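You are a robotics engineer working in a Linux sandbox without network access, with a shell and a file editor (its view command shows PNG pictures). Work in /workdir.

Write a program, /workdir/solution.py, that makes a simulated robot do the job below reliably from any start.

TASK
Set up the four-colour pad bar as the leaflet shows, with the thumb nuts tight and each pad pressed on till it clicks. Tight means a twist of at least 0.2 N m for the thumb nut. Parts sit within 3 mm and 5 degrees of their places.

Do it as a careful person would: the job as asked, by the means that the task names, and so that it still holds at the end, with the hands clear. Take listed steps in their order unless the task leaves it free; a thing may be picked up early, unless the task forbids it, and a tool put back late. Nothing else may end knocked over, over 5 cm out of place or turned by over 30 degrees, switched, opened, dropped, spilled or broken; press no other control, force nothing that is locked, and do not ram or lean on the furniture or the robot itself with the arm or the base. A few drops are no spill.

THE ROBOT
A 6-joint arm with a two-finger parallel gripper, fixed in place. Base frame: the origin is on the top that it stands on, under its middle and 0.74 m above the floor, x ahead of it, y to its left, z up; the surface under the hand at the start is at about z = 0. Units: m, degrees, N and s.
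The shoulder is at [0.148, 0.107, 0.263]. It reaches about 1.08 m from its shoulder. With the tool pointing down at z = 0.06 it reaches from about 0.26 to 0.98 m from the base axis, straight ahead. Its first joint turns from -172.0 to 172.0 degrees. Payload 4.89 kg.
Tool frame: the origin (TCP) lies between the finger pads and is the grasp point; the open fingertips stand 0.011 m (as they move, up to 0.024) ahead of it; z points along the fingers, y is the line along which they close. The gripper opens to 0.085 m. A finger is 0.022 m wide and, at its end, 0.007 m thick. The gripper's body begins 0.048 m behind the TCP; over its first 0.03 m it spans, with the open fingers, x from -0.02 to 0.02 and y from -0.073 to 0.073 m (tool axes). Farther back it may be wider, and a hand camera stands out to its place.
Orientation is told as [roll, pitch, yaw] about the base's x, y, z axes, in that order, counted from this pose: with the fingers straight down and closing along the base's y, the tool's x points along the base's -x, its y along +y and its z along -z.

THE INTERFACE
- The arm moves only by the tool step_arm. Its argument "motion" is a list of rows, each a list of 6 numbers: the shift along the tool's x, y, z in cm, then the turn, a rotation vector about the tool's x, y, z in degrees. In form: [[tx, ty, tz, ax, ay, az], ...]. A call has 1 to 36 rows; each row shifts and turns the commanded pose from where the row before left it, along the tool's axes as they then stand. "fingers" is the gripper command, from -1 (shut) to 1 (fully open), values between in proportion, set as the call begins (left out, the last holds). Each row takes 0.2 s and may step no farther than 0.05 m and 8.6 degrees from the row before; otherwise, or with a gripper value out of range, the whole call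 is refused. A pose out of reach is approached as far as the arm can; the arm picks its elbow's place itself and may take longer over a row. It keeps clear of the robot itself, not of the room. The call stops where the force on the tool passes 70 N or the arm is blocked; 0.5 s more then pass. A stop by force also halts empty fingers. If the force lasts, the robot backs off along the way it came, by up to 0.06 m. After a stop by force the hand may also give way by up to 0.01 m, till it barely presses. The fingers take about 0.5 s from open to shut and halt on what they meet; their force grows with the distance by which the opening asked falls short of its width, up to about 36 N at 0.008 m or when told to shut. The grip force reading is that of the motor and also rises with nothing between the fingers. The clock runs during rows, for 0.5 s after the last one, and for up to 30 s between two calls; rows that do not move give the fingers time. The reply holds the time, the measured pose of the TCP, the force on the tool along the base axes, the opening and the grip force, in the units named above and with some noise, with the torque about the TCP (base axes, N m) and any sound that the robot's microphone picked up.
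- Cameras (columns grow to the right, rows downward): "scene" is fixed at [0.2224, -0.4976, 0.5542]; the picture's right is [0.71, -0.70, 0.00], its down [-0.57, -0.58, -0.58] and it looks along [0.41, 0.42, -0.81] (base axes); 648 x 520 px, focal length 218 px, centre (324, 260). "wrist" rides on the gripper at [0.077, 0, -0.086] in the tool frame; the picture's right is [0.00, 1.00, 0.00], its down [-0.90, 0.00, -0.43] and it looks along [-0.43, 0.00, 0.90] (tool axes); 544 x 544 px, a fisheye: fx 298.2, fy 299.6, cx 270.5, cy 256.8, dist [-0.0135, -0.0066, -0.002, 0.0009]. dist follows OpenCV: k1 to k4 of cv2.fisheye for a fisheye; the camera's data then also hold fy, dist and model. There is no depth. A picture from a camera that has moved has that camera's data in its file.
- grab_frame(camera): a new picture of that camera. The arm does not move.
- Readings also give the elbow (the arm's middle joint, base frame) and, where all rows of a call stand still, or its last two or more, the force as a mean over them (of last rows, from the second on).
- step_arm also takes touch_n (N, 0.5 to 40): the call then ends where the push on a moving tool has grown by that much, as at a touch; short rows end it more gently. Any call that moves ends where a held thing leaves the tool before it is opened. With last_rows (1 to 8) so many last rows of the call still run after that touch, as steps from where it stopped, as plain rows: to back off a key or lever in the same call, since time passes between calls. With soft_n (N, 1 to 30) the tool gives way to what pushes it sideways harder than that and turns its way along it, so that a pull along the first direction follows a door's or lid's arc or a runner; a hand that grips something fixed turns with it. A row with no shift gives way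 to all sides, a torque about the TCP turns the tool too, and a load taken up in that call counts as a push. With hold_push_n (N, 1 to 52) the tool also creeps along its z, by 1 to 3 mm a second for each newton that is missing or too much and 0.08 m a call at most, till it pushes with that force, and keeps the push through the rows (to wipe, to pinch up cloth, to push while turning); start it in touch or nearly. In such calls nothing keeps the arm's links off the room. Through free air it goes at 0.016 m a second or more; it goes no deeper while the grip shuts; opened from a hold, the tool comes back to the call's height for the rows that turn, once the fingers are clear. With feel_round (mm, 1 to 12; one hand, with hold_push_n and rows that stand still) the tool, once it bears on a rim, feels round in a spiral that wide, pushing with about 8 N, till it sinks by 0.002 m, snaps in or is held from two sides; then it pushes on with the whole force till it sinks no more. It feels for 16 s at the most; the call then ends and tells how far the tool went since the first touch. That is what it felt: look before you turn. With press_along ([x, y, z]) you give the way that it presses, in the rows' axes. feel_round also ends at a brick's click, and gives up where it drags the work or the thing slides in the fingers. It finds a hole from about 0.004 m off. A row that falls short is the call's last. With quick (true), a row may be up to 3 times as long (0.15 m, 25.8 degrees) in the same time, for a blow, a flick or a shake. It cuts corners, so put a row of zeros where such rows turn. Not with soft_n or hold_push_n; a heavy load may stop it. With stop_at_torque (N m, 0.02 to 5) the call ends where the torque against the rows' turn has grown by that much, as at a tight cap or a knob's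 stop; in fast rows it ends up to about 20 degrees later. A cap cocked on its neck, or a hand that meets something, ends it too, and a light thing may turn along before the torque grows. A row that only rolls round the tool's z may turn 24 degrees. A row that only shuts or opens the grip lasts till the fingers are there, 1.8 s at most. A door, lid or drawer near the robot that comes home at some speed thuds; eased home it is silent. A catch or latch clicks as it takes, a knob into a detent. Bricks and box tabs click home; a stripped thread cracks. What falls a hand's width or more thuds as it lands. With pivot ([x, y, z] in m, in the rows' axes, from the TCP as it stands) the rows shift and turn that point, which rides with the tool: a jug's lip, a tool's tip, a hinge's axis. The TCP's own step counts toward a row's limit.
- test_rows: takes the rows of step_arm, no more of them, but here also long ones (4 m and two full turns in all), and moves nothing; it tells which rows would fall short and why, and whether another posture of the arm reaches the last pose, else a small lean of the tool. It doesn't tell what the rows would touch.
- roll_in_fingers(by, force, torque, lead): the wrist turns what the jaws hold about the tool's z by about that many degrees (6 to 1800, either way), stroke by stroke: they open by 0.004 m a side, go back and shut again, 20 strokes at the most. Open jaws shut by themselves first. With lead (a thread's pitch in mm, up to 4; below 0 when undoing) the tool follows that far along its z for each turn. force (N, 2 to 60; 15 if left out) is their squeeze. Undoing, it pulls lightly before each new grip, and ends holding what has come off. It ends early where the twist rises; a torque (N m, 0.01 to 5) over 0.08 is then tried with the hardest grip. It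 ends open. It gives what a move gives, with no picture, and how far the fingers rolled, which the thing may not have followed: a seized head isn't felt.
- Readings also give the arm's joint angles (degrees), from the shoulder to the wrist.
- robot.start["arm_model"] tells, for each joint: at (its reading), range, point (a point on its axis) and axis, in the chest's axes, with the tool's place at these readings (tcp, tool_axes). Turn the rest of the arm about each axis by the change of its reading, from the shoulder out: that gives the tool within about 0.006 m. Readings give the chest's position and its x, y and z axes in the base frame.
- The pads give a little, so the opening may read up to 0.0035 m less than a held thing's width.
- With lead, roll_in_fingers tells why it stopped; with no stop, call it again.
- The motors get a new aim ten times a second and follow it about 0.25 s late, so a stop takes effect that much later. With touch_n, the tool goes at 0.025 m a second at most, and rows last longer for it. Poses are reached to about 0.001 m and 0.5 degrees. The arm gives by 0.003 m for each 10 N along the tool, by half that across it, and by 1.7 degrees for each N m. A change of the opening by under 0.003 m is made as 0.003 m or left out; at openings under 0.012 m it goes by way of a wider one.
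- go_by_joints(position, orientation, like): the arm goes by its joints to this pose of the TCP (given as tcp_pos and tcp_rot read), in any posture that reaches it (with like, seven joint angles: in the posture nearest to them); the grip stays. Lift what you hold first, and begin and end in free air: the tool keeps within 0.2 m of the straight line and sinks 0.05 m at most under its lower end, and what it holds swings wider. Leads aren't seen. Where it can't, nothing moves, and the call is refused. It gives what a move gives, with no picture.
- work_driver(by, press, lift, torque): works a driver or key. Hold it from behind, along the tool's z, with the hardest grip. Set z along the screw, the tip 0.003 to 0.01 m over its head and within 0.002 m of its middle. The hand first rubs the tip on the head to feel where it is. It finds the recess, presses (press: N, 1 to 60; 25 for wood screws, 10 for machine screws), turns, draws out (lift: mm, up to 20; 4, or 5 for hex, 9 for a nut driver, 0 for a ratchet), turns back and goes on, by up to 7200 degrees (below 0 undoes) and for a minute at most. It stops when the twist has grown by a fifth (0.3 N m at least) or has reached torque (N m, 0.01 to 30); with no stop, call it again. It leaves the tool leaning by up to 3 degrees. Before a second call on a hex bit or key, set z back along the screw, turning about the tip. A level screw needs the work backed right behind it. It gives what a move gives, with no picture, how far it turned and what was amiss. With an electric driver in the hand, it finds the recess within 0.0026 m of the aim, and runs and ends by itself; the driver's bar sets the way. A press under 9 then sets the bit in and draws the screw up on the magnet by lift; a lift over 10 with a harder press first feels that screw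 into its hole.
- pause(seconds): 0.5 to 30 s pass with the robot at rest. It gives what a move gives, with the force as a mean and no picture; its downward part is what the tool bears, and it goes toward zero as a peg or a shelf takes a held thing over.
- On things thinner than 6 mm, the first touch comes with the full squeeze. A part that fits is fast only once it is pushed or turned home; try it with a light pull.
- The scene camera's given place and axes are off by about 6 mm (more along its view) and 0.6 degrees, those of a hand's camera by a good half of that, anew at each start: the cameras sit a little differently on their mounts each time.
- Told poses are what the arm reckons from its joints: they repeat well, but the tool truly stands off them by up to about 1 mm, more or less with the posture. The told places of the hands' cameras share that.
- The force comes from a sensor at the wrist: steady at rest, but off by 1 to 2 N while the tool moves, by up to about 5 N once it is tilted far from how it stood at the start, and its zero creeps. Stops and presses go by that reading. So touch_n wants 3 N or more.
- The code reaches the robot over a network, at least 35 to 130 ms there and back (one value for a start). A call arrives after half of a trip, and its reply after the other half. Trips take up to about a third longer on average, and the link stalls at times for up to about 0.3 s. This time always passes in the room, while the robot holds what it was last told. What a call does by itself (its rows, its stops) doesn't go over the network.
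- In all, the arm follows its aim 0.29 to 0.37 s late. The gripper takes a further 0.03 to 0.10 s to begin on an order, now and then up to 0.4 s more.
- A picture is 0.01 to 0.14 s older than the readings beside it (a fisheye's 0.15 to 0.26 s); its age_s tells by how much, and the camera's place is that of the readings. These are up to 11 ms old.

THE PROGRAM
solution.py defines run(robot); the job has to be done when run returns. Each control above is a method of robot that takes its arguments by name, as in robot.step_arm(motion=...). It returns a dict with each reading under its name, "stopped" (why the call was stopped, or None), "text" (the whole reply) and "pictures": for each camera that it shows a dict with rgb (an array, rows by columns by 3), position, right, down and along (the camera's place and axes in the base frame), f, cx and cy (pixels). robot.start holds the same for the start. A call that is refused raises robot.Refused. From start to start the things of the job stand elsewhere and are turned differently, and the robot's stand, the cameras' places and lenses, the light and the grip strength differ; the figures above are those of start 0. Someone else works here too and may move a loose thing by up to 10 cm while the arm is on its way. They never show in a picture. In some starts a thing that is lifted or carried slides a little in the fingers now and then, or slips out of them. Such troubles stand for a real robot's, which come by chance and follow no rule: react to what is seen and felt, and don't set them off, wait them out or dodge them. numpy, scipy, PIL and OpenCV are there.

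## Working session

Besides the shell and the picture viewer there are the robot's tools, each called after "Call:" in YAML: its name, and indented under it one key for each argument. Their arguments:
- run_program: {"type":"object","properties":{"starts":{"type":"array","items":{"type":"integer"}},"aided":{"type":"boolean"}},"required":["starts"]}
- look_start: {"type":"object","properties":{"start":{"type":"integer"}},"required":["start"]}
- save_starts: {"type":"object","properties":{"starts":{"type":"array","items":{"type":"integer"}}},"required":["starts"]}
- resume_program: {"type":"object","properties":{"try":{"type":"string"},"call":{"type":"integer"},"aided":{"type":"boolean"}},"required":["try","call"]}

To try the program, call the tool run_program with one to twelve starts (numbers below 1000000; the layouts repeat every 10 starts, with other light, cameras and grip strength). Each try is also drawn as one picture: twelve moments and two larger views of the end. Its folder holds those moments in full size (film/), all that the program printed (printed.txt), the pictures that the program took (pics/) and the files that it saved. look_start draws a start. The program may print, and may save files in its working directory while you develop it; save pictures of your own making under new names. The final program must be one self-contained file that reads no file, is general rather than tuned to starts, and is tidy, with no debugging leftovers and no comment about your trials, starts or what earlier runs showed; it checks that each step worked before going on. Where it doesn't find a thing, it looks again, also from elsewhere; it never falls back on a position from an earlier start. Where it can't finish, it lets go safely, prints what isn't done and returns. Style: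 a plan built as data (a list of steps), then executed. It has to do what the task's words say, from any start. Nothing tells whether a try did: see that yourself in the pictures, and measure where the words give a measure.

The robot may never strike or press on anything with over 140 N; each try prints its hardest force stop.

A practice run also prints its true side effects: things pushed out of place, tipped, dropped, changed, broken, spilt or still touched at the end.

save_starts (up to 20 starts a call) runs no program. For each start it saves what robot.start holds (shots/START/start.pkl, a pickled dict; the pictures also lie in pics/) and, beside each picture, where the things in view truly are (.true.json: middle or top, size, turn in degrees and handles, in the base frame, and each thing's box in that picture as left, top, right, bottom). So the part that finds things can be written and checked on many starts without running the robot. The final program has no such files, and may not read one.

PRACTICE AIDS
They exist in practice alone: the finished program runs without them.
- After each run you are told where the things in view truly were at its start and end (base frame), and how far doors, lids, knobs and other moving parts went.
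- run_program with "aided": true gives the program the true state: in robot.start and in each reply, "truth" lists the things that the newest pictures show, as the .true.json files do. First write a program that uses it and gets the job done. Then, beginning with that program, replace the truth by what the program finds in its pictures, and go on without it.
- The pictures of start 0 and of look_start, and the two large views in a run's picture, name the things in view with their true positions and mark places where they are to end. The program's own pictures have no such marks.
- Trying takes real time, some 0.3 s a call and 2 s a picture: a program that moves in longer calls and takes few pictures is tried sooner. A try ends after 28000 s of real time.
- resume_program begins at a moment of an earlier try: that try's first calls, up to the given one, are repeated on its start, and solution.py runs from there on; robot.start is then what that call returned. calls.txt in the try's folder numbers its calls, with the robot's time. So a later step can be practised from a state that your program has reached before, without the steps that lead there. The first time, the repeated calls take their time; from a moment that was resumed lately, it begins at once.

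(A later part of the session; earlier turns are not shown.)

```bash
cd /workdir; cat src/g_bench.py src/i_mount.py
```

```text
# ---------------------------------------------------------------- what is known of the table

SURVEY_HEIGHT, TRAVEL_HEIGHT, TABLE_CELL = 0.33, 0.09, 0.005
MOUNT_FREEDOM = (0.004,) * 3 + (0.5,) * 3


class Bench:
    """The things on the table, as the hand's camera has seen them."""

    def __init__(self, arm):
        self.arm, self.mount = arm, CAMERA_MOUNT
        self.bar = self.places = self.table = None
        self.fixtures = [Thing(PEDESTAL, np.eye(4))]
        self.loose, self.fitted, self.lost, self.stations = [], {}, {}, {}

    def things(self, but=None):
        return [thing for thing in self.fixtures + self.loose + list(self.fitted.values()) if thing is not but]

    def known(self, but=None):
        """The things that may be masked in a picture."""
        return [thing for thing in self.things(but) if thing.shape not in (PEDESTAL, WALL)]

    def view(self):
        return self.arm.view(self.mount)

    def route(self, goal, load=None, opening=0.0, beyond=()):
        """Stops on a way up, across and down to a pose, as low as is safe and if need be by way of the bar, or None.

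        The arm must also be able to go on through the poses beyond.
        """
        start, gap, things = self.arm.pose, max(self.arm.gap, opening), self.things()
        least = max(start[2, 3], goal[2, 3], TRAVEL_HEIGHT if apart(start[:3, 3], goal[:3, 3]) > 0.03 else 0)
        margin = np.clip(min(clearance(pose, gap, things, load) for pose in (start, goal)) - 0.002, 0.002, 0.015)
        for detour in ([], [self.bar.middle[:2]]) if self.bar else ([],):
            for height in np.arange(least, max(least, SURVEY_HEIGHT) + 0.01, 0.03):
                up, over = (raised(pose, height - pose[2, 3]) for pose in (start, goal))
                stops = [up, *(unspun(np.array([*place, height]), -UP)[0] for place in detour), over]
                stops = [within_reach(pose) if height > 0.2 else pose for pose in stops]
                if all(clearance(pose, gap, things, load) > margin for pose in way_through(stops[0], stops[1:])):
                    stops = [pose for pose, before in zip(stops, [start] + stops)
                             if differ(pose, before) and differ(pose, goal)] + [goal]
                    if self.arm.can_go(*stops, *beyond):
                        return stops
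                    break
        return None

    def travel(self, goal, load=None, opening=0.0):
        stops = self.route(goal, load, opening)
        if not stops:
            raise Setback("there is no free way for the arm")
        self.arm.go(*stops, **({"step": CARRYING_STEP} if load else {"fingers": finger_command(opening)}))

    def look_down(self, position, facing):
        """A picture from a place, or from as near to it as the arm can get."""
        instead = self.bar.middle + 0.2 * UP if self.bar else self.arm.pose[:3, 3]
        for share in (0, 0.2, 0.4, 0.7, 1):
            goal = within_reach(pointing_down((1 - share) * np.array(position) + share * instead, facing))
            stops = self.route(goal, opening=FULL_OPENING)
            if stops:
                self.arm.go(*stops, fingers=finger_command(FULL_OPENING))
                break
        return self.view()

    def look_along_bar(self, places, height):
        """Pictures from places in the bar's frame: out with the camera toward its back, home with it turned round."""
        back = heading(self.bar.pose[:, 1])
        return [self.look_down(apply(self.bar.pose, [x, y, height]), back + side)
                for side, order in ((0, 1), (180, -1)) for x, y in places(side)[::order]]

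    def overview(self):
        return self.look_along_bar(lambda side: [(x, -0.06) for x in (-0.27, 0, 0.27)], SURVEY_HEIGHT)

    def find_bar(self):
        """Finds the bar in the start's pictures or else from round about, and checks it from above."""
        def candidates():
            yield find_bar(View(self.arm.robot.start["pictures"]["scene"]))
            yield find_bar(self.look_down([*self.arm.pose[:2, 3], SURVEY_HEIGHT], heading(self.arm.pose[:, 0])))
            for bearing in (0, -50, -100, -150, 50, 100, 150):
                place = SHOULDER + 0.55 * toward(bearing)
                yield find_bar(self.look_down([*place[:2], SURVEY_HEIGHT], bearing + 180))

        for bar in filter(None, candidates()):
            if 0.25 < apart(bar.middle, SHOULDER) < 1.0:
                view = self.look_down([*bar.middle[:2], SURVEY_HEIGHT], heading(SHOULDER - bar.middle))
                bar = find_bar(view)
                bar, marks = facing_front([view], bar) if bar else (None, 0)
                note("bar marks", marks)
                if marks > 0.12:
                    return bar
        raise Setback("the bar was not found")

    def calibrate(self, views, things, reaches):
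        """Finds how the camera truly sits on the hand."""
        things, support = fit_all(views, things, reaches=reaches, mount_freedom=MOUNT_FREEDOM)
        self.mount = inv(views[0].tool) @ views[0].pose
        note("mount", (self.mount - CAMERA_MOUNT)[:3, 3] * 1000, turn_between(CAMERA_MOUNT, self.mount), np.array(support))
        if max(support, default=0) < 0.8:
            raise Setback("the pictures do not agree on how the camera sits")
        return things

    def survey(self):
        """Finds the bar, the leaflet, the free table and the parts, and measures the camera and the studs."""
        self.fixtures, self.loose = self.fixtures[:1], []
        self.bar = self.find_bar()
        views = self.overview()
        spacers = [next((part for view in views for part in sightings(view, shape, [self.bar])), None)
                   for shape in SPACERS.values()]
        self.calibrate(views, [*filter(None, spacers)], (28, 20, 14, 10, 8, 6, 3, 2))
        self.bar, _ = facing_front(views, fit(views, self.bar, (8, 8, 6, 3, 2))[0])
        self.fixtures += filter(None, [Thing(WALL, self.bar.pose), self.bar, find_leaflet(views, self.bar)])
        self.loose = find_parts(views, KIT, self.known())
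        self.map_table(views)
        self.measure_stations(views)

    def measure_stations(self, views):
        """Adds close pictures of the studs and of a plate to the overview, and measures camera and studs with all."""
        stations = [station_frame(colour)[0, 3] for colour in COLOURS]
        close = self.look_along_bar(lambda side: [(x, 0.02 if side else -0.04) for x in stations], 0.13)
        plates = [part for part in self.loose if part.shape.is_plate]
        target = min(plates or [self.bar],
                     key=lambda part: abs(apart(part.middle, SHOULDER) - 0.55) + (part.shape is HOLDER))
        near = [self.look_down(target.middle + UP * height, heading(SHOULDER - target.middle) + angle)
                for angle, height in ((-135, 0.12), (-45, 0.17), (45, 0.12), (135, 0.17))]
        studs, _ = fit(close, Thing(STUDS, self.bar.pose), reaches=(6, 4, 2))
        studs, *fits = self.calibrate(close + near + views, [studs] + plates, (4, 3, 2, 2))
        for part, better in zip([self.bar] + plates, [studs] + fits):
            part.pose = better.pose
        for k, colour in enumerate(COLOURS):
            local, _ = fit([close[k], close[-1 - k]], studs, freedom=(0.001, 0.001, 0, 0, 0, 0), reaches=(2, 2))
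            note(colour, "station", (inv(studs.pose) @ local.pose)[:2, 3] * 1000)
            self.stations[colour] = local.pose @ station_frame(colour)

    def map_table(self, views):
        """For each place, how far it lies inside the table that is bare but for the bar and the parts."""
        self.places = grid(self.bar.middle, 0.8, TABLE_CELL)
        votes = sum(sample((view.colours["table"] - 0.6) * view.without(self.known()), view.project(self.places))
                    for view in views)
        bare = cv2.medianBlur((votes > 0).astype(np.uint8), 5)
        for thing in [self.bar] + self.loose:
            outline = cv2.convexHull(self.cells(thing.corners).round().astype(np.int32))
            cv2.polylines(cv2.fillConvexPoly(bare, outline, 1), [outline], True, 1, 7)
        self.table = cv2.distanceTransform(bare, cv2.DIST_L2, 5) * TABLE_CELL

    def cells(self, points):
        return (np.atleast_2d(points) - self.places[0, 0])[:, :2] / TABLE_CELL

    def inside_table(self, points):
        return sample(self.table, self.cells(points))

    def missing(self):
        """How many parts of each shape are not accounted for."""
        counts = {shape: count - sum(thing.shape is shape for thing in self.things()) for shape, count in KIT.items()}
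        return {shape: count for shape, count in counts.items() if count > 0}

    def refit(self, view, part):
        """The best fit of a part to a picture, where it is thought to be or up to a centimetre off, and its support."""
        others = self.known(part)
        near, wide = fit([view], part, (4, 2, 2), others=others), fit([view], part, others=others)
        return wide if wide[1] > near[1] - 0.02 else near

    def confirm(self, view, part):
        """Fits a part to a picture and tells whether that bears it out."""
        better, support = self.refit(view, part)
        alike = likeness(view, better, view.without(self.beside(part)))
        note("look", part.shape.name, (better.middle - part.middle) * 1000, support, alike) if support < 0.6 or alike < 0.8 or differ(better.pose, part.pose, 0.004, 5) else None
        there = support > 0.4 and alike > 0.75 or support > 0.75 and filled(view, better) > 0.9
        there = there and not lacks_peg([view], better) if part.stands else there or support > 0.55
        if there:
            part.pose = better.pose
        return there

    def beside(self, part):
        return [thing for thing in self.known(part) if apart(thing.middle, part.middle) < 0.09]

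    def lose(self, shape, place):
        """Notes that a part was last seen at a place and has to be looked for."""
        self.lost[shape] = place

    def doubt(self, part):
        self.loose.remove(part)
        self.lose(part.shape, part.middle)

    def update(self, view, but=None):
        """Checks the loose parts that a picture shows well and finds those that have been moved."""
        for part in [part for part in self.loose if part is not but]:
            free = view.without(self.beside(part))
            slant = apart(part.middle, view.eye) / view.eye[2]
            in_view = slant < 0.9 and in_sight(view, part, view.open) > 0.9 and in_sight(view, part, free) > 0.7
            if in_view and not hidden(view.eye, part.corners, self.known(part)).any():
                if not self.confirm(view, part) and likeness(view, part, free) < 0.4:
                    note("gone", part.shape.name, part.middle)
                    self.doubt(part)
        self.loose += find_parts([view], self.missing(), self.known())

    def searches(self, near):
        """Sets of pictures that may show a lost part: first round the place where it was last seen."""
        if near is not None:
            yield [self.look_down([*near[:2], 0.25], heading(SHOULDER - near) + angle) for angle in (-80, 80)]
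        yield self.overview()
        yield self.look_along_bar(lambda side: [(x, -0.17 if side else 0.03) for x in (-0.4, -0.2, 0, 0.2, 0.4)], 0.24)

    def examine(self, shape, place):
        """Looks at a place from all round for a part that may lie any way up; tells whether it is there."""
        facings = heading(SHOULDER - place) + np.array([-135, -45, 45, 135])
        views = [self.look_down([*(place + 0.05 * toward(facing))[:2], 0.16], facing) for facing in facings]
        part = find_any_way_up(views, shape, self.known(), place)
        keep_picture(views[1], [part] if part else [], "examine")
        if part and all(other.distance([part.middle]) > 0 for other in self.known() if other.shape in KIT):
            self.loose.append(part)
        return part in self.loose

    def search(self, shape):
        """Looks for a part till one is found."""
        for views in self.searches(self.lost.pop(shape, None)):
            standing = [part.middle for part in find_parts(views, {shape: 1}, self.known())]
            others = (place for place in blobs(views, shape, self.known(), self.bar.middle)
                      if self.inside_table(place + ring(0.04, 0)).any())
            if any(self.examine(shape, place) for place in islice(chain(standing, others), 3)):
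                return

    def add(self, part):
        """Notes a part that has been set down; one that does not stand may have rolled, so it is measured afresh."""
        if part.stands:
            self.loose.append(part)
        elif not self.examine(part.shape, part.middle):
            self.lose(part.shape, part.middle)

    def parts(self, shape):
        """The loose parts of a shape, after looking for one that has been lost or if none is known."""
        if shape in self.missing() and (shape in self.lost or not any(part.shape is shape for part in self.loose)):
            self.search(shape)
        parts = [part for part in self.loose if part.shape is shape]
        if not parts:
            raise Setback(f"no {shape.name} was found")
        return parts


# ---------------------------------------------------------------- putting parts on the bar

# seat: the part's pose on its carrier, which is the station unless a shape is named.
# entry and rest: the heights over its seat at which it meets its stud or peg and at which it lies when let go.
Step = namedtuple("Step", "shape colour carrier seat entry rest fasten")
NUT_TORQUE, LEAST_TORQUE, THREAD_START, PAD_CATCH = 0.3, 0.23, 0.0073, 0.0015
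OFFSETS = [0.0005 * k ** 0.5 * toward(137.5 * k) for k in (0, *range(21))]  # an even spiral
ON_STUD = (0.0001, 0.0003, 0.005, 0, 0, 1)  # how free a fitted part's pose is
SWINGS = (0, 0.8, -0.8, 1.6, -1.6, 0, 2.4, -2.4)


class Fitter:
    """Carries out the steps of the plan."""

    def __init__(self, arm, bench):
        self.arm, self.bench, self.handler = arm, bench, Handler(arm, bench)

    def carry_out(self, step):
        """Does what is left to do of a step and checks the outcome."""
        bench, key = self.bench, (step.shape, step.colour)
        if key not in bench.fitted:
            self.set_on(step)
        if step.fasten:
            self.inspect(step)
            step.fasten(self, step)
        height = self.inspect(step)
        if height > 0.0025:
            if not step.fasten:
                bench.loose.append(Thing(step.shape, raised(bench.fitted.pop(key).pose, height)))
            raise Setback(f"the {step.shape.name} is not down on its seat")

    def seat(self, step):
        if step.carrier:
            return self.bench.fitted[step.carrier, step.colour].pose @ step.seat
        return self.bench.stations[step.colour] @ step.seat

    def over(self, step, height):
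        """The tool with its open fingertips at a height over a seat, closing across the holder, the wrist at ease."""
        seat = self.seat(step)
        position = apply(seat, [0, 0, height + tip_reach(step.shape.width)])
        return min((pointing_down(position, heading(seat[:, 0]) + angle) for angle in (0, 180)), key=strain)

    def set_on(self, step):
        """Takes a step's part, carries it over its place and lets it down on its stud or peg."""
        bench, handler, seat = self.bench, self.handler, self.seat(step)
        is_round = not step.shape.is_plate
        handler.obtain(step.shape, lambda part, grip: is_round or in_reach(seat @ inv(part.pose) @ grip.tool))
        if is_round:
            seat = seat @ turn(z=heading(self.over(step, 0)[:, 0]) - heading((seat @ inv(handler.load.pose))[:, 0]))
        bench.travel(raised(seat @ inv(handler.load.pose), step.entry + 0.025), handler.load)
        self.arm.heard = ""
        try:
            self.lower(step, seat)
        except Setback:
            if handler.holds(step.shape):  # otherwise it may have dropped into place, which a look will tell
                raise
        bench.fitted[step.shape, step.colour] = handler.release()

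    def lower(self, step, seat):
        """Lowers the load till it rests, feeling for the stud or peg and then, by turning a plate, for the pin."""
        arm, handler = self.arm, self.handler
        offsets, swings = cycle(OFFSETS), cycle(SWINGS)
        offset, swing, left = next(offsets), 0, step.entry + 0.021
        handler.check_load()
        for _ in range(len(OFFSETS) + 4):
            aim = shift(*offset) @ seat @ shift(STUD_X) @ turn(z=swing) @ shift(-STUD_X)
            arm.go(raised(aim @ inv(handler.load.pose), left + 0.004))
            entered = left < step.entry - 0.004
            left = arm.feel_down((arm.pose @ handler.load.pose - aim)[2, 3] + 0.003, 8 if entered else 4) - 0.003
            note("left", left * 1000, "of", step.entry * 1000, "off", (arm.reading @ handler.load.pose - seat)[:2, 3] * 1000, swing, arm.force)
            if handler.check_load():
                left = (arm.pose @ handler.load.pose - aim)[2, 3]
            if left < step.rest + 0.0015:
                return
            if left > step.entry + 0.007:
                break
            if step.shape.is_plate and left < step.entry - 0.008:
                swing = next(swings)
            else:
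                offset = next(offsets)
        raise Setback(f"the {step.shape.name} does not go on")

    def inspect(self, step):
        """Looks at a part on the bar and tells how far it stands above its seat. Notes how the holder under it lies."""
        arm, bench, shape, seat = self.arm, self.bench, step.shape, self.seat(step)
        part, above = bench.fitted[shape, step.colour], self.over(step, shape.height + 0.035)
        if apart(arm.pose[:3, 3], above[:3, 3]) < 0.03:
            above = placed(arm.pose, [*arm.pose[:2, 3], above[2, 3]])
        bench.travel(above, opening=shape.width + 0.016)
        view, others = bench.view(), bench.known(part)
        guesses = (Thing(shape, raised(seat, height)) for height in (0, 0.004, 0.008))
        seen, support = best_fit(fit([view], guess, (4, 3, 2, 2), others=others, freedom=ON_STUD) for guess in guesses)
        keep_picture(view, [seen], "set")
        note("inspect", (inv(seat) @ seen.pose)[:3, 3] * 1000, support, filled(view, seen))
        if support < 0.45 or filled(view, seen) < 0.7:
            del bench.fitted[shape, step.colour]
            bench.lose(shape, seat[:3, 3])
            raise Setback(f"the {shape.name} is not in its place")
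        part.pose = seat
        if shape is NUT:
            holder = bench.fitted[HOLDER, step.colour]
            holder.pose = best_fit(fit([view], holder, (reach, 2, 2), others=bench.known(holder))
                                   for reach in (2, 4, 6))[0].pose
            note("holder", (inv(bench.stations[step.colour]) @ holder.pose)[:2, 3] * 1000, turn_between(bench.stations[step.colour], holder.pose))
        return seen.pose[2, 3] - seat[2, 3]

    def tighten(self, step):
        """Runs a nut down its thread till the twist is reached. The fingertips are kept clear of the holder."""
        arm, opening = self.arm, NUT_WIDTH + 0.012
        start = placed(self.over(step, 0), self.bench.fitted[NUT, step.colour].pose[:3, 3])
        start[2, 3] = self.over(step, 0.0065)[2, 3]
        for _ in range(5):
            arm.go(start, fingers=finger_command(opening))
            stop = arm.roll(by=900, lead=THREAD_MM, torque=NUT_TORQUE)
            note("sank", (start - arm.pose)[2, 3] * 1000, arm.reply.get("fingers rolled"), stop)
            if stop:
                twist = re.search(r"about ([\d.]+) N m", stop)
                if "torque asked for" in stop or twist and float(twist[1]) >= LEAST_TORQUE:
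                    return
                break
        raise Setback("the nut does not get tight")

    def press_home(self, step):
        """Presses on a pad's crown with the shut fingers until it clicks."""
        arm, pad_on = self.arm, self.bench.fitted[step.shape, step.colour]
        crown = placed(self.over(step, 0), apply(pad_on.pose, [0, 0, step.shape.height + tip_reach(0)]))
        arm.go(raised(arm.pose, crown[2, 3] + 0.012 - arm.pose[2, 3]))
        arm.go(raised(crown, 0.006), fingers=finger_command(0))
        for force in (28, 38):
            if "snap" not in arm.heard:
                arm.feel_down(0.03, force, 0.0012)
                note("pushed", force, (arm.pose - crown)[2, 3] * 1000, arm.heard)
        arm.go(raised(crown, 0.02))
        if "snap" not in arm.heard:
            raise Setback(f"the {step.shape.name} has not clicked")

    def back_off(self):
        """Opens fingers that hold no known part and rises clear of the table."""
        arm, handler = self.arm, self.handler
        if handler.load and not handler.holds(handler.load.shape):
            self.bench.lose(handler.load.shape, arm.pose[:3, 3])
            handler.load = None
        if not handler.load and arm.reply["grasp_force"] > 3 and arm.gap > 0.004:
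            arm.fingers(arm.gap + 0.012)
        if arm.pose[2, 3] < 0.12:
            arm.follow(way(arm.pose, raised(arm.pose, min(0.12 - arm.pose[2, 3], 0.06))))

    def free_hand(self):
        """Leaves the hand empty and high above the bar, whatever it was last doing."""
        self.back_off()
        if self.handler.load:
            self.handler.set_down()
        if self.bench.bar:
            self.bench.look_down(self.bench.bar.middle + 0.2 * UP, heading(self.arm.pose[:, 0]))

    def let_go(self):
        """As a last resort, lowers the load on to whatever is under it and leaves it there."""
        arm = self.arm
        if self.handler.load:
            arm.feel_down(arm.pose[2, 3], 4)
            self.handler.release()
        arm.follow(way(arm.pose, raised(arm.pose, 0.08)))
```

```bash
cd /workdir; cat src/e_find.py src/z_run.py src/x_debug.py
```

```text
# ---------------------------------------------------------------- finding things in pictures

LYING_LEAN, LYING_AXIS = 97.0, 0.0233  # a pad on its side: its lean and the height of its foot's middle


def grid(middle, half, cell, z=0.0):
    steps = np.arange(-half, half, cell)
    return np.stack([*np.meshgrid(middle[0] + steps, middle[1] + steps), np.full((len(steps),) * 2, z)], -1)


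def stencil(length, width, angle, cell, border):
    """Weights that reward a filled rectangle (a disc, if there is no length) in empty surroundings."""
    half = int((np.hypot(length, width) / 2 + border) / cell) + 2
    x, y = np.meshgrid(*[np.arange(-half, half + 1) * cell] * 2)
    c, s, _ = toward(angle)
    if length:
        outside = np.maximum(abs(c * x + s * y) - length / 2, abs(c * y - s * x) - width / 2)
    else:
        outside = np.hypot(x, y) - width / 2
    inner, outer = outside < 0, (outside > border / 3) & (outside < border)
    return (inner / inner.sum() - outer / outer.sum()).astype(np.float32)


def best_places(evidence, places, length, width, border, least, most):
    """The poses at which a stencil fits the evidence best."""
    cell = places[0, 1, 0] - places[0, 0, 0]
    if evidence.sum() * cell ** 2 < 0.3 * width * max(length, width):
        return []
    angles = np.arange(0, 180, min(10, 1.5 / length)) if length else [0]
    scores = np.array([cv2.filter2D(evidence, -1, stencil(length, width, a, cell, border)) for a in angles])
    best, poses = scores.max(0), []
    while len(poses) < most and best.max() > least:
        row, column = np.unravel_index(best.argmax(), best.shape)
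        poses.append(shift(*places[row, column, :2]) @ turn(z=angles[scores[:, row, column].argmax()]))
        cv2.circle(best, (int(column), int(row)), int(0.9 * width / cell), 0, -1)
    return poses


def near_face_up(view, thing):
    return thing.turned_over() if thing.shows_underside(view.eye) else thing


def darkness(view, points, around):
    """How much darker the picture is at some points than at others."""
    spots, ground = (sample(view.light, view.project(p)) for p in (points, around))
    return np.median(ground) - spots.mean()


def hole_contrast(view, thing):
    """How dark a thing's holes are against the face around them."""
    thing, values = near_face_up(view, thing), []
    for hole in thing.shape.holes:
        middle = hole.mean(0)
        inside, around = (apply(thing.pose, middle + k * (hole - middle)) for k in (0.5, 1.9))
        values.append(darkness(view, inside, around))
    return np.mean(values)


def lacks_peg(views, part):
    """Whether a part is a holder whose upper face is blank where the peg should be."""
    spots = apply(part.pose, lathe([(radius, HOLDER_HEIGHT) for radius in np.linspace(0.002, 0.007, 11)], PEG_X, n=16))
    seen = [(view, view.project(spots)) for view in views]
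    unevenness = [sample(view.light, pixels).std() for view, pixels in seen if sample(view.open, pixels).min() > 0.5]
    return part.shape is HOLDER and np.median(unevenness or 1) < 0.06


def in_sight(view, thing, free):
    """The share of a thing, with a margin around it, that a picture shows."""
    reach = thing.corners - thing.middle
    return sample(free, view.project(thing.corners + 0.005 * reach / norm(reach, axis=1, keepdims=True))).mean()


def coloured_part(view, thing, grow=0):
    """The pixels that should have a thing's own colour."""
    shape, thing = thing.shape, near_face_up(view, thing)
    mask = view.mask(apply(thing.pose, shape.body[4:] if shape.kind == "holder" else shape.body), grow)
    if shape.kind == "pad" and apply(inv(thing.pose), view.eye)[2] < PAD_FOOT:
        mask &= 1 - view.mask(apply(thing.pose, shape.solids[1]), -grow)
    for hole in shape.holes:
        mask &= 1 - view.mask(apply(thing.pose, hole), -grow)
    return mask


def filled(view, thing):
    """The share of a thing's outline that has its colour."""
    inside = (coloured_part(view, thing, -2) & view.open) > 0
    return view.colours[thing.shape.colour][inside].sum() / max(inside.sum(), 20)


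def likeness(view, thing, free):
    """How well a picture bears a thing out, up to 1: its colour should fill its outline and end there."""
    colour = thing.shape.colour
    inside = (coloured_part(view, thing, -1) & free) > 0
    around = (view.mask(thing.corners, 5) > view.mask(thing.corners, 2)) & (free > 0)
    if inside.sum() < 20 or around.sum() < 20:
        return 0.0
    return view.colours[colour][inside].mean() - view.sure(colour)[around].mean()


def find_bar(view):
    """The bar as a single picture shows it, or None."""
    places = grid(view.eye + view.pose[:3, 2] * 0.4 * view.eye[2], 0.7, 0.004, 0.012)
    evidence = 0.5 + 0.5 * (view.colours["steel"] - view.colours["table"]) * view.open
    for pose in best_places(sample(evidence, view.project(places)), places, 0.37, 0.109, 0.03, 0.45, 3):
        bar, _ = fit([view], Thing(BAR, pose), reaches=(8, 4, 2))
        if in_sight(view, bar, view.open) > 0.6 and likeness(view, bar, view.open) > 0.55:
            return bar
    return None


def facing_front(views, bar):
    """The bar, turned and shifted so that its studs lie on the dark marks of their feet, and how dark those are."""
    feet = [(station_frame(colour), x) for colour in COLOURS for x in (STUD_X, PIN_X)]
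    poses = np.array([bar.pose @ turn(z=end) @ shift(x, y) for end in (0, 180)
                      for x in np.arange(-0.03, 0.03, 0.002) for y in np.arange(-0.01, 0.01, 0.002)])
    marks = np.zeros(len(poses))
    for sign, radius in ((-1, 0.002), (1, 0.010)):
        points = np.vstack([apply(frame, ring(radius, 0.003, x, n=8)) for frame, x in feet])
        places = apply_each(poses, points)
        marks += sign * np.mean([sample(view.light, view.project(places)).mean(1) for view in views], 0)
    return Thing(BAR, poses[marks.argmax()]), marks.max()


def find_leaflet(views, bar):
    """The leaflet on its stand behind the bar, or None."""
    foot = np.stack(np.meshgrid(np.linspace(-0.2, 0.2, 9), 0, (0.012, 0.03)), -1).reshape(-1, 3)
    sides = np.stack(np.meshgrid((-1, 1), 0, np.linspace(0.02, 0.2, 6)), -1).reshape(-1, 3)
    paper = apply(turn(x=-28), np.vstack([foot, sides * [0.2, 1, 1]]))
    beside = np.vstack([apply(turn(x=90), foot), apply(turn(x=-28), sides * [0.225, 1, 1])])
    turns = [turn(z=angle) for angle in range(-21, 22, 3)]
    poses = np.array([bar.pose @ shift(x, y) @ turned for x in np.arange(-0.3, 0.3, 0.015)
                      for y in np.arange(0.09, 0.3, 0.012) for turned in turns])
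    score = np.zeros(len(poses))
    for sign, points in ((1, paper), (-1, beside)):
        places = apply_each(poses, points)
        white = [sample(view.colours["steel"] * view.open, view.project(places)).mean(1) for view in views]
        score += sign * np.mean(white, 0)
    return Thing(LEAFLET, poses[score.argmax()]) if score.max() > 0.2 else None


def lying(shape, middle, direction):
    """The pose of a pad that lies on its side with its tip in a direction."""
    pose = turn(z=direction) @ turn(y=LYING_LEAN)
    foot = middle - pose[:3, 2] * (shape.height + PAD_FOOT) * 0.45
    return placed(pose, [foot[0], foot[1], LYING_AXIS])


def right_way_round(views, plate_part):
    """A plate turned so that its holes lie on those that the pictures show."""
    def merit(angle):
        end, support = fit(views, Thing(plate_part.shape, plate_part.pose @ turn(z=angle)), reaches=(2,))
        return support + 0.2 * np.mean([hole_contrast(view, end) for view in views]) - 0.03 * bool(angle)

    return Thing(plate_part.shape, plate_part.pose @ turn(z=max((0, 180), key=merit)))


def settle(view, shape, pose, free):
    """The best fit of a shape near a rough pose: which end of a plate has the holes, how a pad lies."""
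    thing, support = fit([view], Thing(shape, pose))
    if shape.is_plate:
        return fit([view], right_way_round([view], thing), reaches=(3, 2))[0]
    if shape.kind == "pad":
        if support > 0.75 and likeness(view, thing, free) > 0.97:
            return thing
        tries = [Thing(shape, lying(shape, pose[:3, 3], angle)) for angle in range(0, 360, 20)]
        tries.sort(key=lambda t: -likeness(view, t, free))
        fits = [fit([view], t, freedom=(0.01, 0.01, 0, 0, 0, 30)) for t in tries[:3]]
        return max([(thing, support + 0.05)] + fits, key=lambda pair: likeness(view, pair[0], free) + 0.5 * pair[1])[0]
    return thing


def sightings(view, shape, known):
    """Whatever in a picture might be a loose part of this shape, other than the known things."""
    free = view.without(known)
    middle = view.eye + view.pose[:3, 2] * 0.4 * view.eye[2]
    places = grid(middle, min(0.4, 1.2 * view.eye[2]), 0.003 if shape.is_plate else 0.002,
                  shape.height * (0.55 if shape.kind == "pad" else 1))
    evidence = sample(view.sure(shape.colour) * free, view.project(places))
    size = (PLATE_LENGTH if shape.is_plate else 0, 0.04 if shape.kind == "pad" else shape.width)
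    for pose in best_places(evidence, places, *size, 0.012, 0.45, 7 if shape in (HOLDER, NUT) else 3):
        part = settle(view, shape, pose, free)
        holed = not shape.holes or hole_contrast(view, part) > 0.1
        if holed and in_sight(view, part, view.open) > 0.85 and likeness(view, part, free) > 0.8:
            yield part


def find_parts(views, wanted, known):
    """Loose parts that the pictures agree on, other than the known things; wanted tells how many of each shape."""
    parts = []
    for shape, count in wanted.items():
        for view in views:
            if sum(part.shape is shape for part in parts) >= count:
                break
            for part in sightings(view, shape, known + parts):
                witnesses = [other for other in views if in_sight(other, part, other.open) > 0.85]
                part, _ = fit(witnesses, part, reaches=(4, 2))
                part = right_way_round(witnesses, part) if shape.is_plate else part
                alone = all(other.distance([part.middle]) > 0.004 for other in known + parts)
                if alone and np.median([likeness(other, part, other.open) for other in witnesses]) > 0.75:
                    parts.append(part)
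    return parts


def colour_votes(views, shape, known, middle, half, cell, heights):
    """A block of places and, from -1 to 1, how well the pictures bear out a loose part's colour at each."""
    places = np.array([grid(middle, half, cell, z) for z in heights])
    alike = [thing for thing in known if thing.shape in KIT or shape is HOLDER]
    votes = np.mean([sample(view.colours[shape.colour] * view.without(alike) - view.colours["table"] * view.open,
                            view.project(np.vstack(places))) for view in views], 0)
    return places, np.where(places[..., 2] < 0, -1, votes.reshape(places.shape[:3]))


def blobs(views, shape, known, middle):
    """Places at which the pictures agree on a shape's colour, the clearest first."""
    places, votes = colour_votes(views, shape, known, middle, 0.6, 0.005, np.arange(0.005, 0.05, 0.005))
    score = uniform_filter(votes, (2, *[int(shape.width / 0.008)] * 2))
    while score.max() > 0.15:
        place = places.reshape(-1, 3)[score.argmax()]
        yield place
        score[norm(places - place, axis=-1) < 0.06] = 0


def credibility(views, part, known):
    """How well pictures bear out a part that need not stand, up to 2. It ought to touch the table."""
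    _, support = fit(views, part, (2,), freedom=(0,) * 6, others=known)
    alike = [likeness(view, part, view.open) for view in views if in_sight(view, part, view.open) > 0.5]
    return support + np.median(alike or 0) - np.clip(100 * abs(part.corners[:, 2].min()) - 0.1, 0, 0.2)


def find_any_way_up(views, shape, known, place):
    """A part near a place, however it lies, or None.

    Many random poses each work their way into the space that has its colour; the best are then fitted to the edges.
    """
    random, centre, cell = np.random.default_rng(0), shape.body.mean(0), 0.002
    points = 0.95 * random.choice(surface(shape.body, 0.01) - centre, 60)
    places, votes = colour_votes(views, shape, known, place, 0.09, cell, np.arange(-2 * cell, 0.1, cell))
    poses = np.array([shift(*place) @ turn(*vector) for vector in Rotation.random(300, random).as_rotvec(degrees=True)])
    for spread in np.geomspace(0.01, 0.001, 10):
        changes = [shift(*move) @ turn(*1200 * swing) for move, swing in random.normal(0, spread, (15, 2, 3))]
        tries = poses[:, None] @ np.array([np.eye(4), *changes])
        cells = (apply_each(tries.reshape(-1, 4, 4), points) - places[0, 0, 0]) / cell
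        scores = map_coordinates(votes, cells.T[::-1], order=1, cval=-1).mean(0).reshape(tries.shape[:2])
        poses = tries[np.arange(len(tries)), scores.argmax(1)][np.argsort(-scores.max(1))]
    poses = [pose @ turn(x=180) if shape.is_plate and pose[2, 2] < 0 else pose for pose in poses[:120]]
    parts = [Thing(shape, pose @ shift(*-centre)) for pose in poses]
    for count, reaches in ((20, (8, 5, 3)), (4, (5, 3, 2, 2)), (1, (2,))):
        parts.sort(key=lambda part: -credibility(views, part, known))
        parts = [fit(views, part, reaches, freedom=(0.01,) * 3 + (15,) * 3, others=known)[0] for part in parts[:count]]
    part = right_way_round(views, parts[0]) if shape.is_plate else parts[0]
    note("any way up", shape.name, part.middle * 1000, lean(part.pose), credibility(views, part, known))
    if credibility(views, part, known) < 1.35:
        return None
    if part.stands:
        return part.upright()
    return part.turned_over() if lacks_peg(views, part) else part


# ---------------------------------------------------------------- the plan

def holder_top(colour):
    return SPACER_HEIGHT[colour] + HOLDER_HEIGHT


PLAN = [
    *(Step(SPACERS[c], c, None, shift(), holder_top(c) + STUD_OVER_HOLDER, 0, None) for c in COLOURS),
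    *(Step(HOLDER, c, None, shift(z=SPACER_HEIGHT[c]), HOLDER_HEIGHT + STUD_OVER_HOLDER, 0, None) for c in COLOURS),
    *(Step(NUT, c, None, shift(STUD_X, 0, holder_top(c)), STUD_OVER_HOLDER, THREAD_START, Fitter.tighten)
      for c in COLOURS),
    *(Step(PADS[c], c, HOLDER, shift(PEG_X, 0, HOLDER_HEIGHT), PEG_HEIGHT, PAD_CATCH, Fitter.press_home)
      for c in COLOURS),
]
ATTEMPTS = 8


def persist(action, recover):
    """Tries an action, recovering after each setback; gives the last setback if it never works."""
    for number in range(ATTEMPTS):
        try:
            if number:
                recover()
            action()
            return None
        except Exception as setback:  # a refused call or an unreadable picture counts as one, too
            note("SETBACK", setback if isinstance(setback, Setback) else traceback.format_exc())
            last = setback
    return last


def execute(plan, fitter):
    """Carries out the steps in their order; gives those that are not done and the reason."""
    for number, step in enumerate(plan):
        dump_state(fitter.bench, len(PLAN) - len(plan) + number)
        log("  . ==", step.shape.name, step.colour, fitter.arm.reply["t"])
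        setback = persist(lambda: fitter.carry_out(step), fitter.free_hand)
        if setback:
            return plan[number:], setback
    return [], None


def run(robot):
    arm = Arm(robot)
    bench = Bench(arm)
    fitter = Fitter(arm, bench)
    setback = persist(bench.survey, fitter.back_off)
    note([p.shape.name for p in bench.loose])
    undone, setback = (PLAN, setback) if setback else execute(PLAN, fitter)
    if persist(fitter.free_hand, fitter.back_off):
        fitter.let_go()
    keep_picture(bench.view(), bench.fitted.values(), "end")
    if undone:
        names = ", ".join(f"the {step.shape.kind} of the {step.colour} station" for step in undone)
        print(f"Stopped, because {setback}. Not done: {names}.")
    else:
        print("The pad bar is set up: every nut is tight and every pad has clicked.")


import pickle, traceback
np.set_printoptions(precision=2, suppress=True, linewidth=200)
COUNTER = [0]
def log(*a):
    with open("log.txt", "a") as f: print(*a, file=f)
def note(*a):
    log("  .", *[round(float(x), 3) if isinstance(x, (float, np.floating)) else x for x in a])
def trace(arm, options):
    r = arm.reply; COUNTER[0] += 1
    known = ('t','tcp_pos','tcp_rot','wrist_force','torque','finger_gap','grasp_force','joint angles','elbow','chest position','chest axes',"joints allow a turn about the tool's z of",'mean force','force stops so far','stops so far')
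    extra = [('TOUCH' if 'changed by as much' in x else x[:300]) for x in r['text'].split('\n') if x.split(':')[0] not in known and x.strip()]
    if extra or set(options) - {'fingers', 'touch_n'}:
        log(f"    t{r['t']:.0f}", r['tcp_pos'], 'F', arm.force, 'T', r['torque'], 'gap', r['finger_gap'], r['grasp_force'], {k: v for k, v in options.items() if k != 'press_along'}, *extra)
def keep_picture(view, things, name):
    im = cv2.resize(view.rgb.astype(np.uint8)[:, :, ::-1], None, fx=2, fy=2, interpolation=cv2.INTER_CUBIC)
    for t in things:
        for pts, ways, o, w in model_edges(view, t):
            for u in view.project(apply(t.pose, pts)): cv2.circle(im, tuple(np.round(((u + .5) * 2 - .5) * 8).astype(int).tolist()), 6, (0, 0, 255) if o else (255, 0, 255), -1, shift=3)
    cv2.imwrite(f"k{COUNTER[0]:03d}_{name}.jpg", im)
    pickle.dump((dict(rgb=view.rgb.astype(np.uint8), pose=view.pose, tool=view.tool, open=view.open), [(t.shape.name, t.pose) for t in things]), open(f"k{COUNTER[0]:03d}_{name}.pkl", "wb"))

def dump_state(bench, name):
    pack = lambda t: (t.shape.name, t.pose)
    pickle.dump(dict(mount=bench.mount, places=bench.places[0, 0], table=bench.table.astype(np.float16), stations=bench.stations, fixtures=[pack(t) for t in bench.fixtures],
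                     loose=[pack(t) for t in bench.loose], fitted={(k[0].name, k[1]): pack(t) for k, t in bench.fitted.items()}, t=bench.arm.reply["t"]), open(f"state_{name}.pkl", "wb"))

BUDGET = [0]
_can_go = Arm.can_go
def can_go(self, *goals):
    BUDGET[0] += 1
    if BUDGET[0] > 1500: raise SystemExit("too many tests")
    return _can_go(self, *goals)
Arm.can_go = can_go
```

```bash
cd /workdir; cat src/a_geometry.py src/b_shapes.py src/f_arm.py
```

```text
"""Sets up the four-colour pad bar: spacers, holders, thumb nuts and pads, in the leaflet's order.

Units are metres, degrees and newtons. Poses are 4 x 4 matrices in the base frame.
"""
import re
from collections import namedtuple
from functools import cached_property, lru_cache
from itertools import chain, cycle, islice, product

import cv2
import numpy as np
from scipy.ndimage import map_coordinates, uniform_filter
from scipy.spatial import ConvexHull
from scipy.spatial.transform import Rotation

# ---------------------------------------------------------------- poses

UP = np.array([0.0, 0.0, 1.0])
inv = np.linalg.inv
norm = np.linalg.norm


def shift(x=0.0, y=0.0, z=0.0):
    pose = np.eye(4)
    pose[:3, 3] = x, y, z
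    return pose


def turn(x=0.0, y=0.0, z=0.0):
    """The turn by a rotation vector."""
    pose = np.eye(4)
    pose[:3, :3] = Rotation.from_rotvec([x, y, z], degrees=True).as_matrix()
    return pose


def apply(pose, points):
    return np.asarray(points, float) @ pose[:3, :3].T + pose[:3, 3]


def apply_each(poses, points):
    return points @ poses[:, :3, :3].transpose(0, 2, 1) + poses[:, None, :3, 3]


def lowest(pose, points):
    return apply(pose, points)[:, 2].min()


def placed(pose, position):
    """The same orientation at another position."""
    pose = pose.copy()
    pose[:3, 3] = position
    return pose


def frame_at(position, y, z):
    """A frame with its y along one direction and its z as nearly as may be along another."""
    x = np.cross(y, z)
    pose = shift(*position)
    pose[:3, :3] = np.array([axis / norm(axis) for axis in (x, y, np.cross(x, y))]).T
    return pose


def turn_between(a, b):
    """The rotation vector from a to b, in a's axes."""
    return Rotation.from_matrix(a[:3, :3].T @ b[:3, :3]).as_rotvec(degrees=True)


def differ(a, b, distance=0.003, angle=1.0):
    return norm((a - b)[:3, 3]) > distance or norm(turn_between(a, b)) > angle


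def heading(vector):
    return np.degrees(np.arctan2(vector[1], vector[0]))


def toward(angle):
    return np.array([np.cos(np.radians(angle)), np.sin(np.radians(angle)), 0.0])


def wrap(angle):
    return (angle + 180) % 360 - 180


def apart(a, b):
    """The level distance between two points."""
    return norm(np.asarray(a)[:2] - np.asarray(b)[:2])


def lean(pose):
    """The angle between a part's own z and the vertical."""
    return np.degrees(np.arccos(np.clip(pose[2, 2], -1, 1)))


# ---------------------------------------------------------------- the things of the job

COLOURS = ("green", "red", "blue", "yellow")  # the leaflet's order, from the left with the studs in front
SPACER_HEIGHT = {"green": 0.008, "red": 0.020, "blue": 0.012, "yellow": 0.016}
PLATE_LENGTH, PLATE_WIDTH, HOLDER_HEIGHT = 0.093, 0.042, 0.010
STUD_X, PIN_X, PEG_X = 0.0325, 0.0085, -0.0235  # along a plate, from its middle
PEG_HEIGHT, NUT_HEIGHT, NUT_COLLAR = 0.008, 0.013, 0.003
NUT_WIDTH, PAD_RADIUS, PAD_FOOT = 0.026, 0.022, 0.012
BAR_TOP, BAR_FLANGE, STATION_PITCH = 0.024, 0.006, 0.082
STUD_OVER_HOLDER, PIN_OVER_SPACER = 0.015, 0.007
THREAD_MM = 1.25
PAD_PROFILE = {  # (radius, height) of the silicone
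    "green": ((0.0216, 0.012), (0.0203, 0.0312), (0.0099, 0.0502), (0.002, 0.056)),
    "red": ((0.0215, 0.012), (0.0202, 0.026), (0.0181, 0.0365), (0.003, 0.044)),
    "blue": ((0.0215, 0.012), (0.0205, 0.028), (0.0132, 0.045), (0.003, 0.052)),
    "yellow": ((0.0215, 0.012), (0.0205, 0.0262), (0.0157, 0.0406), (0.002, 0.048)),
}


def box(length, width, low, high, x=0.0, y=0.0):
    return np.array([[x + i * length / 2, y + j * width / 2, z]
                     for z in (low, high) for i, j in ((1, 1), (-1, 1), (-1, -1), (1, -1))])


def ring(radius, z, x=0.0, y=0.0, n=32):
    angles = np.arange(n) * 2 * np.pi / n
    return np.stack([x + radius * np.cos(angles), y + radius * np.sin(angles), np.full(n, z)], 1)


def lathe(profile, x=0.0, y=0.0, n=32):
    return np.vstack([ring(radius, z, x, y, n) for radius, z in profile])


def rod(radius, low, high, x=0.0, y=0.0, n=32):
    return lathe(((radius, low), (radius, high)), x, y, n)


def surface(solid, spacing):
    """Points along the edges and across the faces of a convex solid."""
    pairs = {tuple(sorted(pair)) for a, b, c in ConvexHull(solid).simplices for pair in ((a, b), (b, c), (a, c))}
    return np.vstack([np.linspace(solid[a], solid[b], int(norm(solid[a] - solid[b]) / spacing) + 2) for a, b in pairs])


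class Shape:
    """A thing in its own frame, whose origin lies under its middle.

    solids are convex, and the first has the thing's colour. outlines pairs the solids whose outline a picture
    shows with their colours. rims are the edges of upward faces and holes the rims of holes, both anticlockwise.
    """

    def __init__(self, kind, solids, colour="steel", outlines=None, rims=(), holes=()):
        self.kind, self.solids, self.colour, self.rims, self.holes = kind, solids, colour, rims, holes
        self.body, self.corners = solids[0], np.vstack(solids)
        self.outlines = [(self.body, colour)] if outlines is None else outlines
        self.planes = [np.unique(ConvexHull(solid).equations.round(9), axis=0) for solid in solids]
        self.height = self.body[:, 2].max()
        self.width = NUT_WIDTH if kind == "nut" else np.ptp(self.corners[:, 1])
        self.middle = np.array([0, 0, self.height / 2])
        self.radius = norm(self.corners - self.middle, axis=1).max()
        self.is_plate = kind in ("spacer", "holder")
        self.name = f"{colour} {kind}" if kind in ("spacer", "pad") else kind

    @cached_property
    def skin(self):
        return np.vstack([surface(solid, 0.008) for solid in self.solids]) if self.is_plate else self.corners


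def plate(kind, colour, height, *extras):
    body = box(PLATE_LENGTH, PLATE_WIDTH, 0, height)
    holes = [ring(0.0043, height, STUD_X), ring(0.0033, height, PIN_X)]
    return Shape(kind, [body, *extras], colour, rims=[body[4:]], holes=holes)


def pad(colour):
    silicone, foot = lathe(PAD_PROFILE[colour], n=24), rod(PAD_RADIUS, 0, PAD_FOOT)
    return Shape("pad", [silicone, foot], colour, [(silicone, colour), (foot, "metal")])


def station_frame(colour):
    """Where a station's spacer lies, in the bar's frame (x to the right, y to the back)."""
    return shift((COLOURS.index(colour) - 1.5) * STATION_PITCH, 0, BAR_TOP) @ turn(z=-90)


def uprights(colour):
    """A station's stud and pin, in the station's frame."""
    height = SPACER_HEIGHT[colour]
    return [rod(0.004, 0, height + HOLDER_HEIGHT + STUD_OVER_HOLDER, STUD_X, n=24),
            rod(0.003, 0, height + PIN_OVER_SPACER, PIN_X, n=24)]


BAR_BLOCKS = [box(0.370, 0.109, 0, BAR_FLANGE), box(0.322, 0.093, BAR_FLANGE, BAR_TOP)]
BAR_UPRIGHTS = [apply(station_frame(colour), solid) for colour in COLOURS for solid in uprights(colour)]
BAR = Shape("bar", BAR_BLOCKS + BAR_UPRIGHTS, outlines=[], rims=[block[4:] for block in BAR_BLOCKS])
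BAR_TIPS = np.array([solid[solid[:, 2] == solid[:, 2].max()].mean(0) for solid in BAR_UPRIGHTS])
STUDS = Shape("studs", BAR_BLOCKS, outlines=[(solid, "upright") for solid in BAR_UPRIGHTS])
SPACERS = {colour: plate("spacer", colour, height) for colour, height in SPACER_HEIGHT.items()}
HOLDER = plate("holder", "steel", HOLDER_HEIGHT, rod(0.006, HOLDER_HEIGHT, HOLDER_HEIGHT + PEG_HEIGHT, PEG_X, n=12))
NUT = Shape("nut", [rod(0.0124, NUT_COLLAR, NUT_HEIGHT), rod(0.008, 0, NUT_COLLAR, n=12)], "brass",
            rims=[ring(0.0122, NUT_HEIGHT)], holes=[ring(0.0042, NUT_HEIGHT)])
PADS = {colour: pad(colour) for colour in COLOURS}
KIT = {**dict.fromkeys([*SPACERS.values(), *PADS.values()], 1), NUT: 4, HOLDER: 4}
LEAFLET_FACE = apply(turn(x=-28), box(0.42, 0.002, 0, 0.32))
LEAFLET = Shape("leaflet", [np.vstack([LEAFLET_FACE, LEAFLET_FACE[4:] * [1, 1, 0]])])
WALL = Shape("wall", [box(2.4, 0.4, 0, 1.2, y=0.58)])  # in the bar's frame; nothing of the job lies that far back
PEDESTAL = Shape("pedestal", [box(0.42, 0.34, 0, 0.07, -0.1, -0.04), rod(0.085, 0, 0.35, 0.06, n=12)])


class Thing:
    """A shape at a pose."""

    def __init__(self, shape, pose):
        self.shape, self.pose = shape, pose

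    @property
    def middle(self):
        return apply(self.pose, self.shape.middle)

    @property
    def corners(self):
        return apply(self.pose, self.shape.corners)

    @property
    def stands(self):
        """Whether it rests on the table the right way up."""
        return lean(self.pose) < 4 and abs(self.pose[2, 3]) < 0.002

    def upright(self):
        """The thing as it would stand on the table here."""
        return Thing(self.shape, shift(*self.pose[:2, 3]) @ turn(z=heading(self.pose[:, 0])))

    def turned_over(self):
        """A plate in the same room with its faces swapped."""
        return Thing(self.shape, self.pose @ shift(z=self.shape.height) @ turn(x=180))

    def shows_underside(self, eye):
        """Whether this is a plate seen from below; but for a holder's peg, that looks the same as from above."""
        return self.shape.is_plate and apply(inv(self.pose), eye)[2] < 0

    def distance(self, points, far=0.05):
        """A lower bound of the distance of the nearest point from the thing, below zero inside it."""
        local = apply(inv(self.pose), points)
        local = local[norm(local - self.shape.middle, axis=1) < self.shape.radius + far]
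        return min((local @ p[:, :3].T + p[:, 3]).max(1).min(initial=far) for p in self.shape.planes)


# ---------------------------------------------------------------- the arm

SHOULDER = np.array([0.06, 0.0, 0.263])
SIDE_OFFSET, KNUCKLE_OFFSET, WRIST_BACK = 0.134, 0.100, 0.242
MOST_STRETCH, MOST_SPIN, LEAST_RADIUS = 0.803, 166.0, 0.27
FULL_OPENING, FREE_STEP, CARRYING_STEP = 0.085, 0.035, 0.024
STILL = [0.0] * 6
Posture = namedtuple("Posture", "spin stretch radius wrist knuckle side")


class Setback(Exception):
    """Something did not go as it should, so that the step has to be tried afresh."""


def pointing_down(position, facing):
    """The tool's pose with the fingers straight down and the camera toward a heading."""
    return shift(*position) @ turn(z=facing) @ turn(x=180)


def raised(pose, height):
    return shift(z=height) @ pose


def unspun(position, along):
    """The tool's pose with the last joint at zero, and the direction of the elbow's axis."""
    wrist = position - WRIST_BACK * along - SHOULDER
    side = toward(heading(wrist) + 90 - np.degrees(np.arcsin(min(SIDE_OFFSET / norm(wrist[:2]), 1))))
    return frame_at(position, side - along * (side @ along), along), side


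def posture(tool):
    """How the arm stands when the tool is at a pose."""
    zero, side = unspun(tool[:3, 3], tool[:3, 2])
    wrist, knuckle = apply(zero, [[0, 0, -WRIST_BACK], [KNUCKLE_OFFSET, 0, -WRIST_BACK]])
    spin = heading(zero[:3, :3].T @ tool[:3, 0])
    return Posture(spin, norm(knuckle - SIDE_OFFSET * side - SHOULDER), apart(wrist, SHOULDER), wrist, knuckle, side)


def in_reach(tool):
    stand = posture(tool)
    return abs(stand.spin) < MOST_SPIN and stand.stretch < MOST_STRETCH and stand.radius > LEAST_RADIUS


def within_reach(tool):
    """The nearest pose that the arm reaches, along the line from its base and about the tool's axis."""
    outward = toward(heading(tool[:3, 3] - SHOULDER))
    for _ in range(100):
        stand = posture(tool)
        if stand.radius > LEAST_RADIUS + 0.04 and stand.stretch < MOST_STRETCH - 0.005:
            break
        tool = shift(*outward * (0.01 if stand.radius < 0.5 else -0.01)) @ tool
    return tool @ turn(z=np.clip(stand.spin, 2 - MOST_SPIN, MOST_SPIN - 2) - stand.spin)


def way(start, goal, step=FREE_STEP, swing=7.0):
    """Poses from start to goal, evenly and gently, round the arm's base and without winding up its last joint."""
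    spins = posture(start).spin, posture(goal).spin
    rotation = turn_between(start, goal)
    direct = abs(spins[1] - spins[0]) < 45 and norm(rotation) < 45
    keep_off = min(apart(start[:3, 3], SHOULDER), apart(goal[:3, 3], SHOULDER), 0.4)

    def pose_at(share):
        position = (1 - share) * start[:3, 3] + share * goal[:3, 3]
        position += toward(heading(position - SHOULDER)) * max(keep_off - apart(position, SHOULDER), 0)
        if direct:
            return placed(start @ turn(*rotation * share), position)
        along = (1 - share) * start[:3, 2] + share * goal[:3, 2]
        return unspun(position, along / norm(along))[0] @ turn(z=(1 - share) * spins[0] + share * spins[1])

    shares = np.linspace(0, 1, 2 if apart(start[:3, 3], goal[:3, 3]) < 0.03 and direct else 25)
    poses = [pose_at(share) for share in shares]
    efforts = [max(norm(a[:3, 3] - b[:3, 3]) / step, norm(turn_between(a, b)) / swing) + 1e-9
               for a, b in zip(poses, poses[1:])]
    count = int(np.ceil(sum(efforts)))
    paces = np.cumsum([0.5] + [1.0] * (count - 1) + [0.5] if count > 1 else [1.0])
    return [pose_at(share) for share in np.interp(paces * sum(efforts) / paces[-1], np.cumsum([0] + efforts), shares)]


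def way_through(start, goals, step=FREE_STEP):
    return [pose for a, b in zip([start, *goals], goals) for pose in way(a, b, step)]


def rows_along(start, poses):
    return [np.r_[100 * (inv(a) @ b)[:3, 3], turn_between(a, b)].tolist() for a, b in zip([start] + poses, poses)]


class Arm:
    """The robot's controls in terms of poses."""

    def __init__(self, robot):
        self.robot, self.heard = robot, ""
        self.take(robot.start)
        self.pose, self.landings = self.reading, 0

    def take(self, reply):
        """Notes a reply's readings and gives the reason for which the call stopped, if it did."""
        self.reply, self.gap = reply, reply["finger_gap"]
        self.reading = shift(*reply["tcp_pos"])
        self.reading[:3, :3] = Rotation.from_euler("xyz", reply["tcp_rot"], degrees=True).as_matrix()
        self.reading = self.reading @ turn(y=180)
        self.force = np.array(reply.get("mean force", reply["wrist_force"]))
        self.heard += " ".join(line for line in reply["text"].splitlines() if line.startswith("heard"))
        return reply.get("stopped")

    def follow(self, poses, **options):
        """Runs through poses, in as many calls as it takes, and tells why it stopped, if it did.

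        The arm lands a little beside its aim each time, so the aim is reckoned from the readings of several moves.
        """
        rows, stop = rows_along(self.pose, poses) + [STILL] * 2, None
        for first in range(0, len(rows), 36):
            stop = self.take(self.robot.step_arm(motion=rows[first:first + 36], **options))
            trace(self, options)
            if stop:
                break
        aim = poses[-1]
        if stop or "hold_push_n" in options:
            aim, self.landings = raised(aim, self.reading[2, 3] - aim[2, 3]), 0
        off, swing = (inv(aim) @ self.reading)[:3, 3], turn_between(aim, self.reading)
        note("agree", off * 1000, swing) if norm(off) > 0.0015 or norm(swing) > 0.8 else None
        self.landings = 0 if norm(off) > 0.0015 or norm(swing) > 0.8 else min(self.landings + 1, 4)
        self.pose = aim @ shift(*off / (self.landings + 1)) @ turn(*swing / (self.landings + 1))
        return stop

    def go(self, *goals, step=FREE_STEP, **options):
        """Moves freely through some poses."""
        stop = self.follow(way_through(self.pose, goals, step), **options)
        miss = norm((self.pose - goals[-1])[:3, 3])
        if stop or miss > 0.01:
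            raise Setback(stop or f"a move fell short by {miss:.3f} m")
        if miss > 0.001:
            self.follow(way(self.pose, goals[-1]))

    def feel_down(self, height, force, step=0.004):
        """Lowers the tool by a height unless it meets something first; tells how much of the height is left."""
        goal = raised(self.pose, -height)
        self.follow(way(self.pose, goal, step), touch_n=force)
        return self.pose[2, 3] - goal[2, 3]

    def press(self, force, poses, **options):
        """Runs through poses while the tool pushes downward."""
        return self.follow(poses, hold_push_n=force, press_along=(-self.pose[2, :3]).tolist(), **options)

    def fingers(self, opening):
        self.follow([self.pose], fingers=finger_command(opening))

    def roll(self, **options):
        stop = self.take(self.robot.roll_in_fingers(**options))
        trace(self, {})
        self.pose, self.landings = self.reading, 0
        return stop

    def can_go(self, *goals):
        """Whether the arm gets through some poses without meeting the robot or the end of a joint."""
        poses = way_through(self.pose, goals)
        some = poses[::-(len(poses) // 36 + 1)][::-1]
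        return "would fall short" not in self.robot.test_rows(motion=rows_along(self.pose, some))["text"]

    def view(self, mount):
        return View(self.robot.grab_frame(camera="wrist")["pictures"]["wrist"], mount, self.gap)


def finger_command(opening):
    return float(np.clip(2 * opening / FULL_OPENING - 1, -1, 1))


@lru_cache
def hand_model(millimetres):
    """For an opening: points on the fingers and on the rest of the hand, and the whole as a shape."""
    solids = hand_solids(millimetres / 1000) + [box(0.075, 0.06, -0.13, -0.07, 0.0675), rod(0.046, -0.19, -0.08, n=8)]
    fingers = np.vstack([surface(solid, 0.004) for solid in solids[:2]])
    return fingers, np.vstack([surface(solid, 0.015) for solid in solids[2:]]), Shape("hand", solids)


def clearance(tool, opening, things, load=None):
    """How near the hand, the wrist and a load (a thing in the tool's frame) come to some things and the table."""
    fingers, rest, hand = hand_model(round(1000 * opening))
    stand = posture(tool)
    joints = np.array([stand.wrist, *(stand.knuckle + offset * stand.side for offset in (0, 0.03, -SIDE_OFFSET))])
    rest = apply(tool, rest)
    points = np.vstack([apply(tool, fingers), rest])
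    if load:
        points = np.vstack([points, apply(tool @ load.pose, load.shape.skin)])
    gaps = [0.05, rest[:, 2].min() - 0.003, joints[:, 2].min() - 0.07]
    for thing in things:
        if apart(thing.middle, tool[:3, 3]) < thing.shape.radius + 0.15 + 0.3 * norm(tool[:2, 2]):
            gaps.append(thing.distance(points))
        gaps.append(thing.distance(joints, 0.12) - 0.07)
        if thing.shape is BAR:
            gaps.append(Thing(hand, tool).distance(apply(thing.pose, BAR_TIPS)) - 0.004)
    return min(gaps)
```

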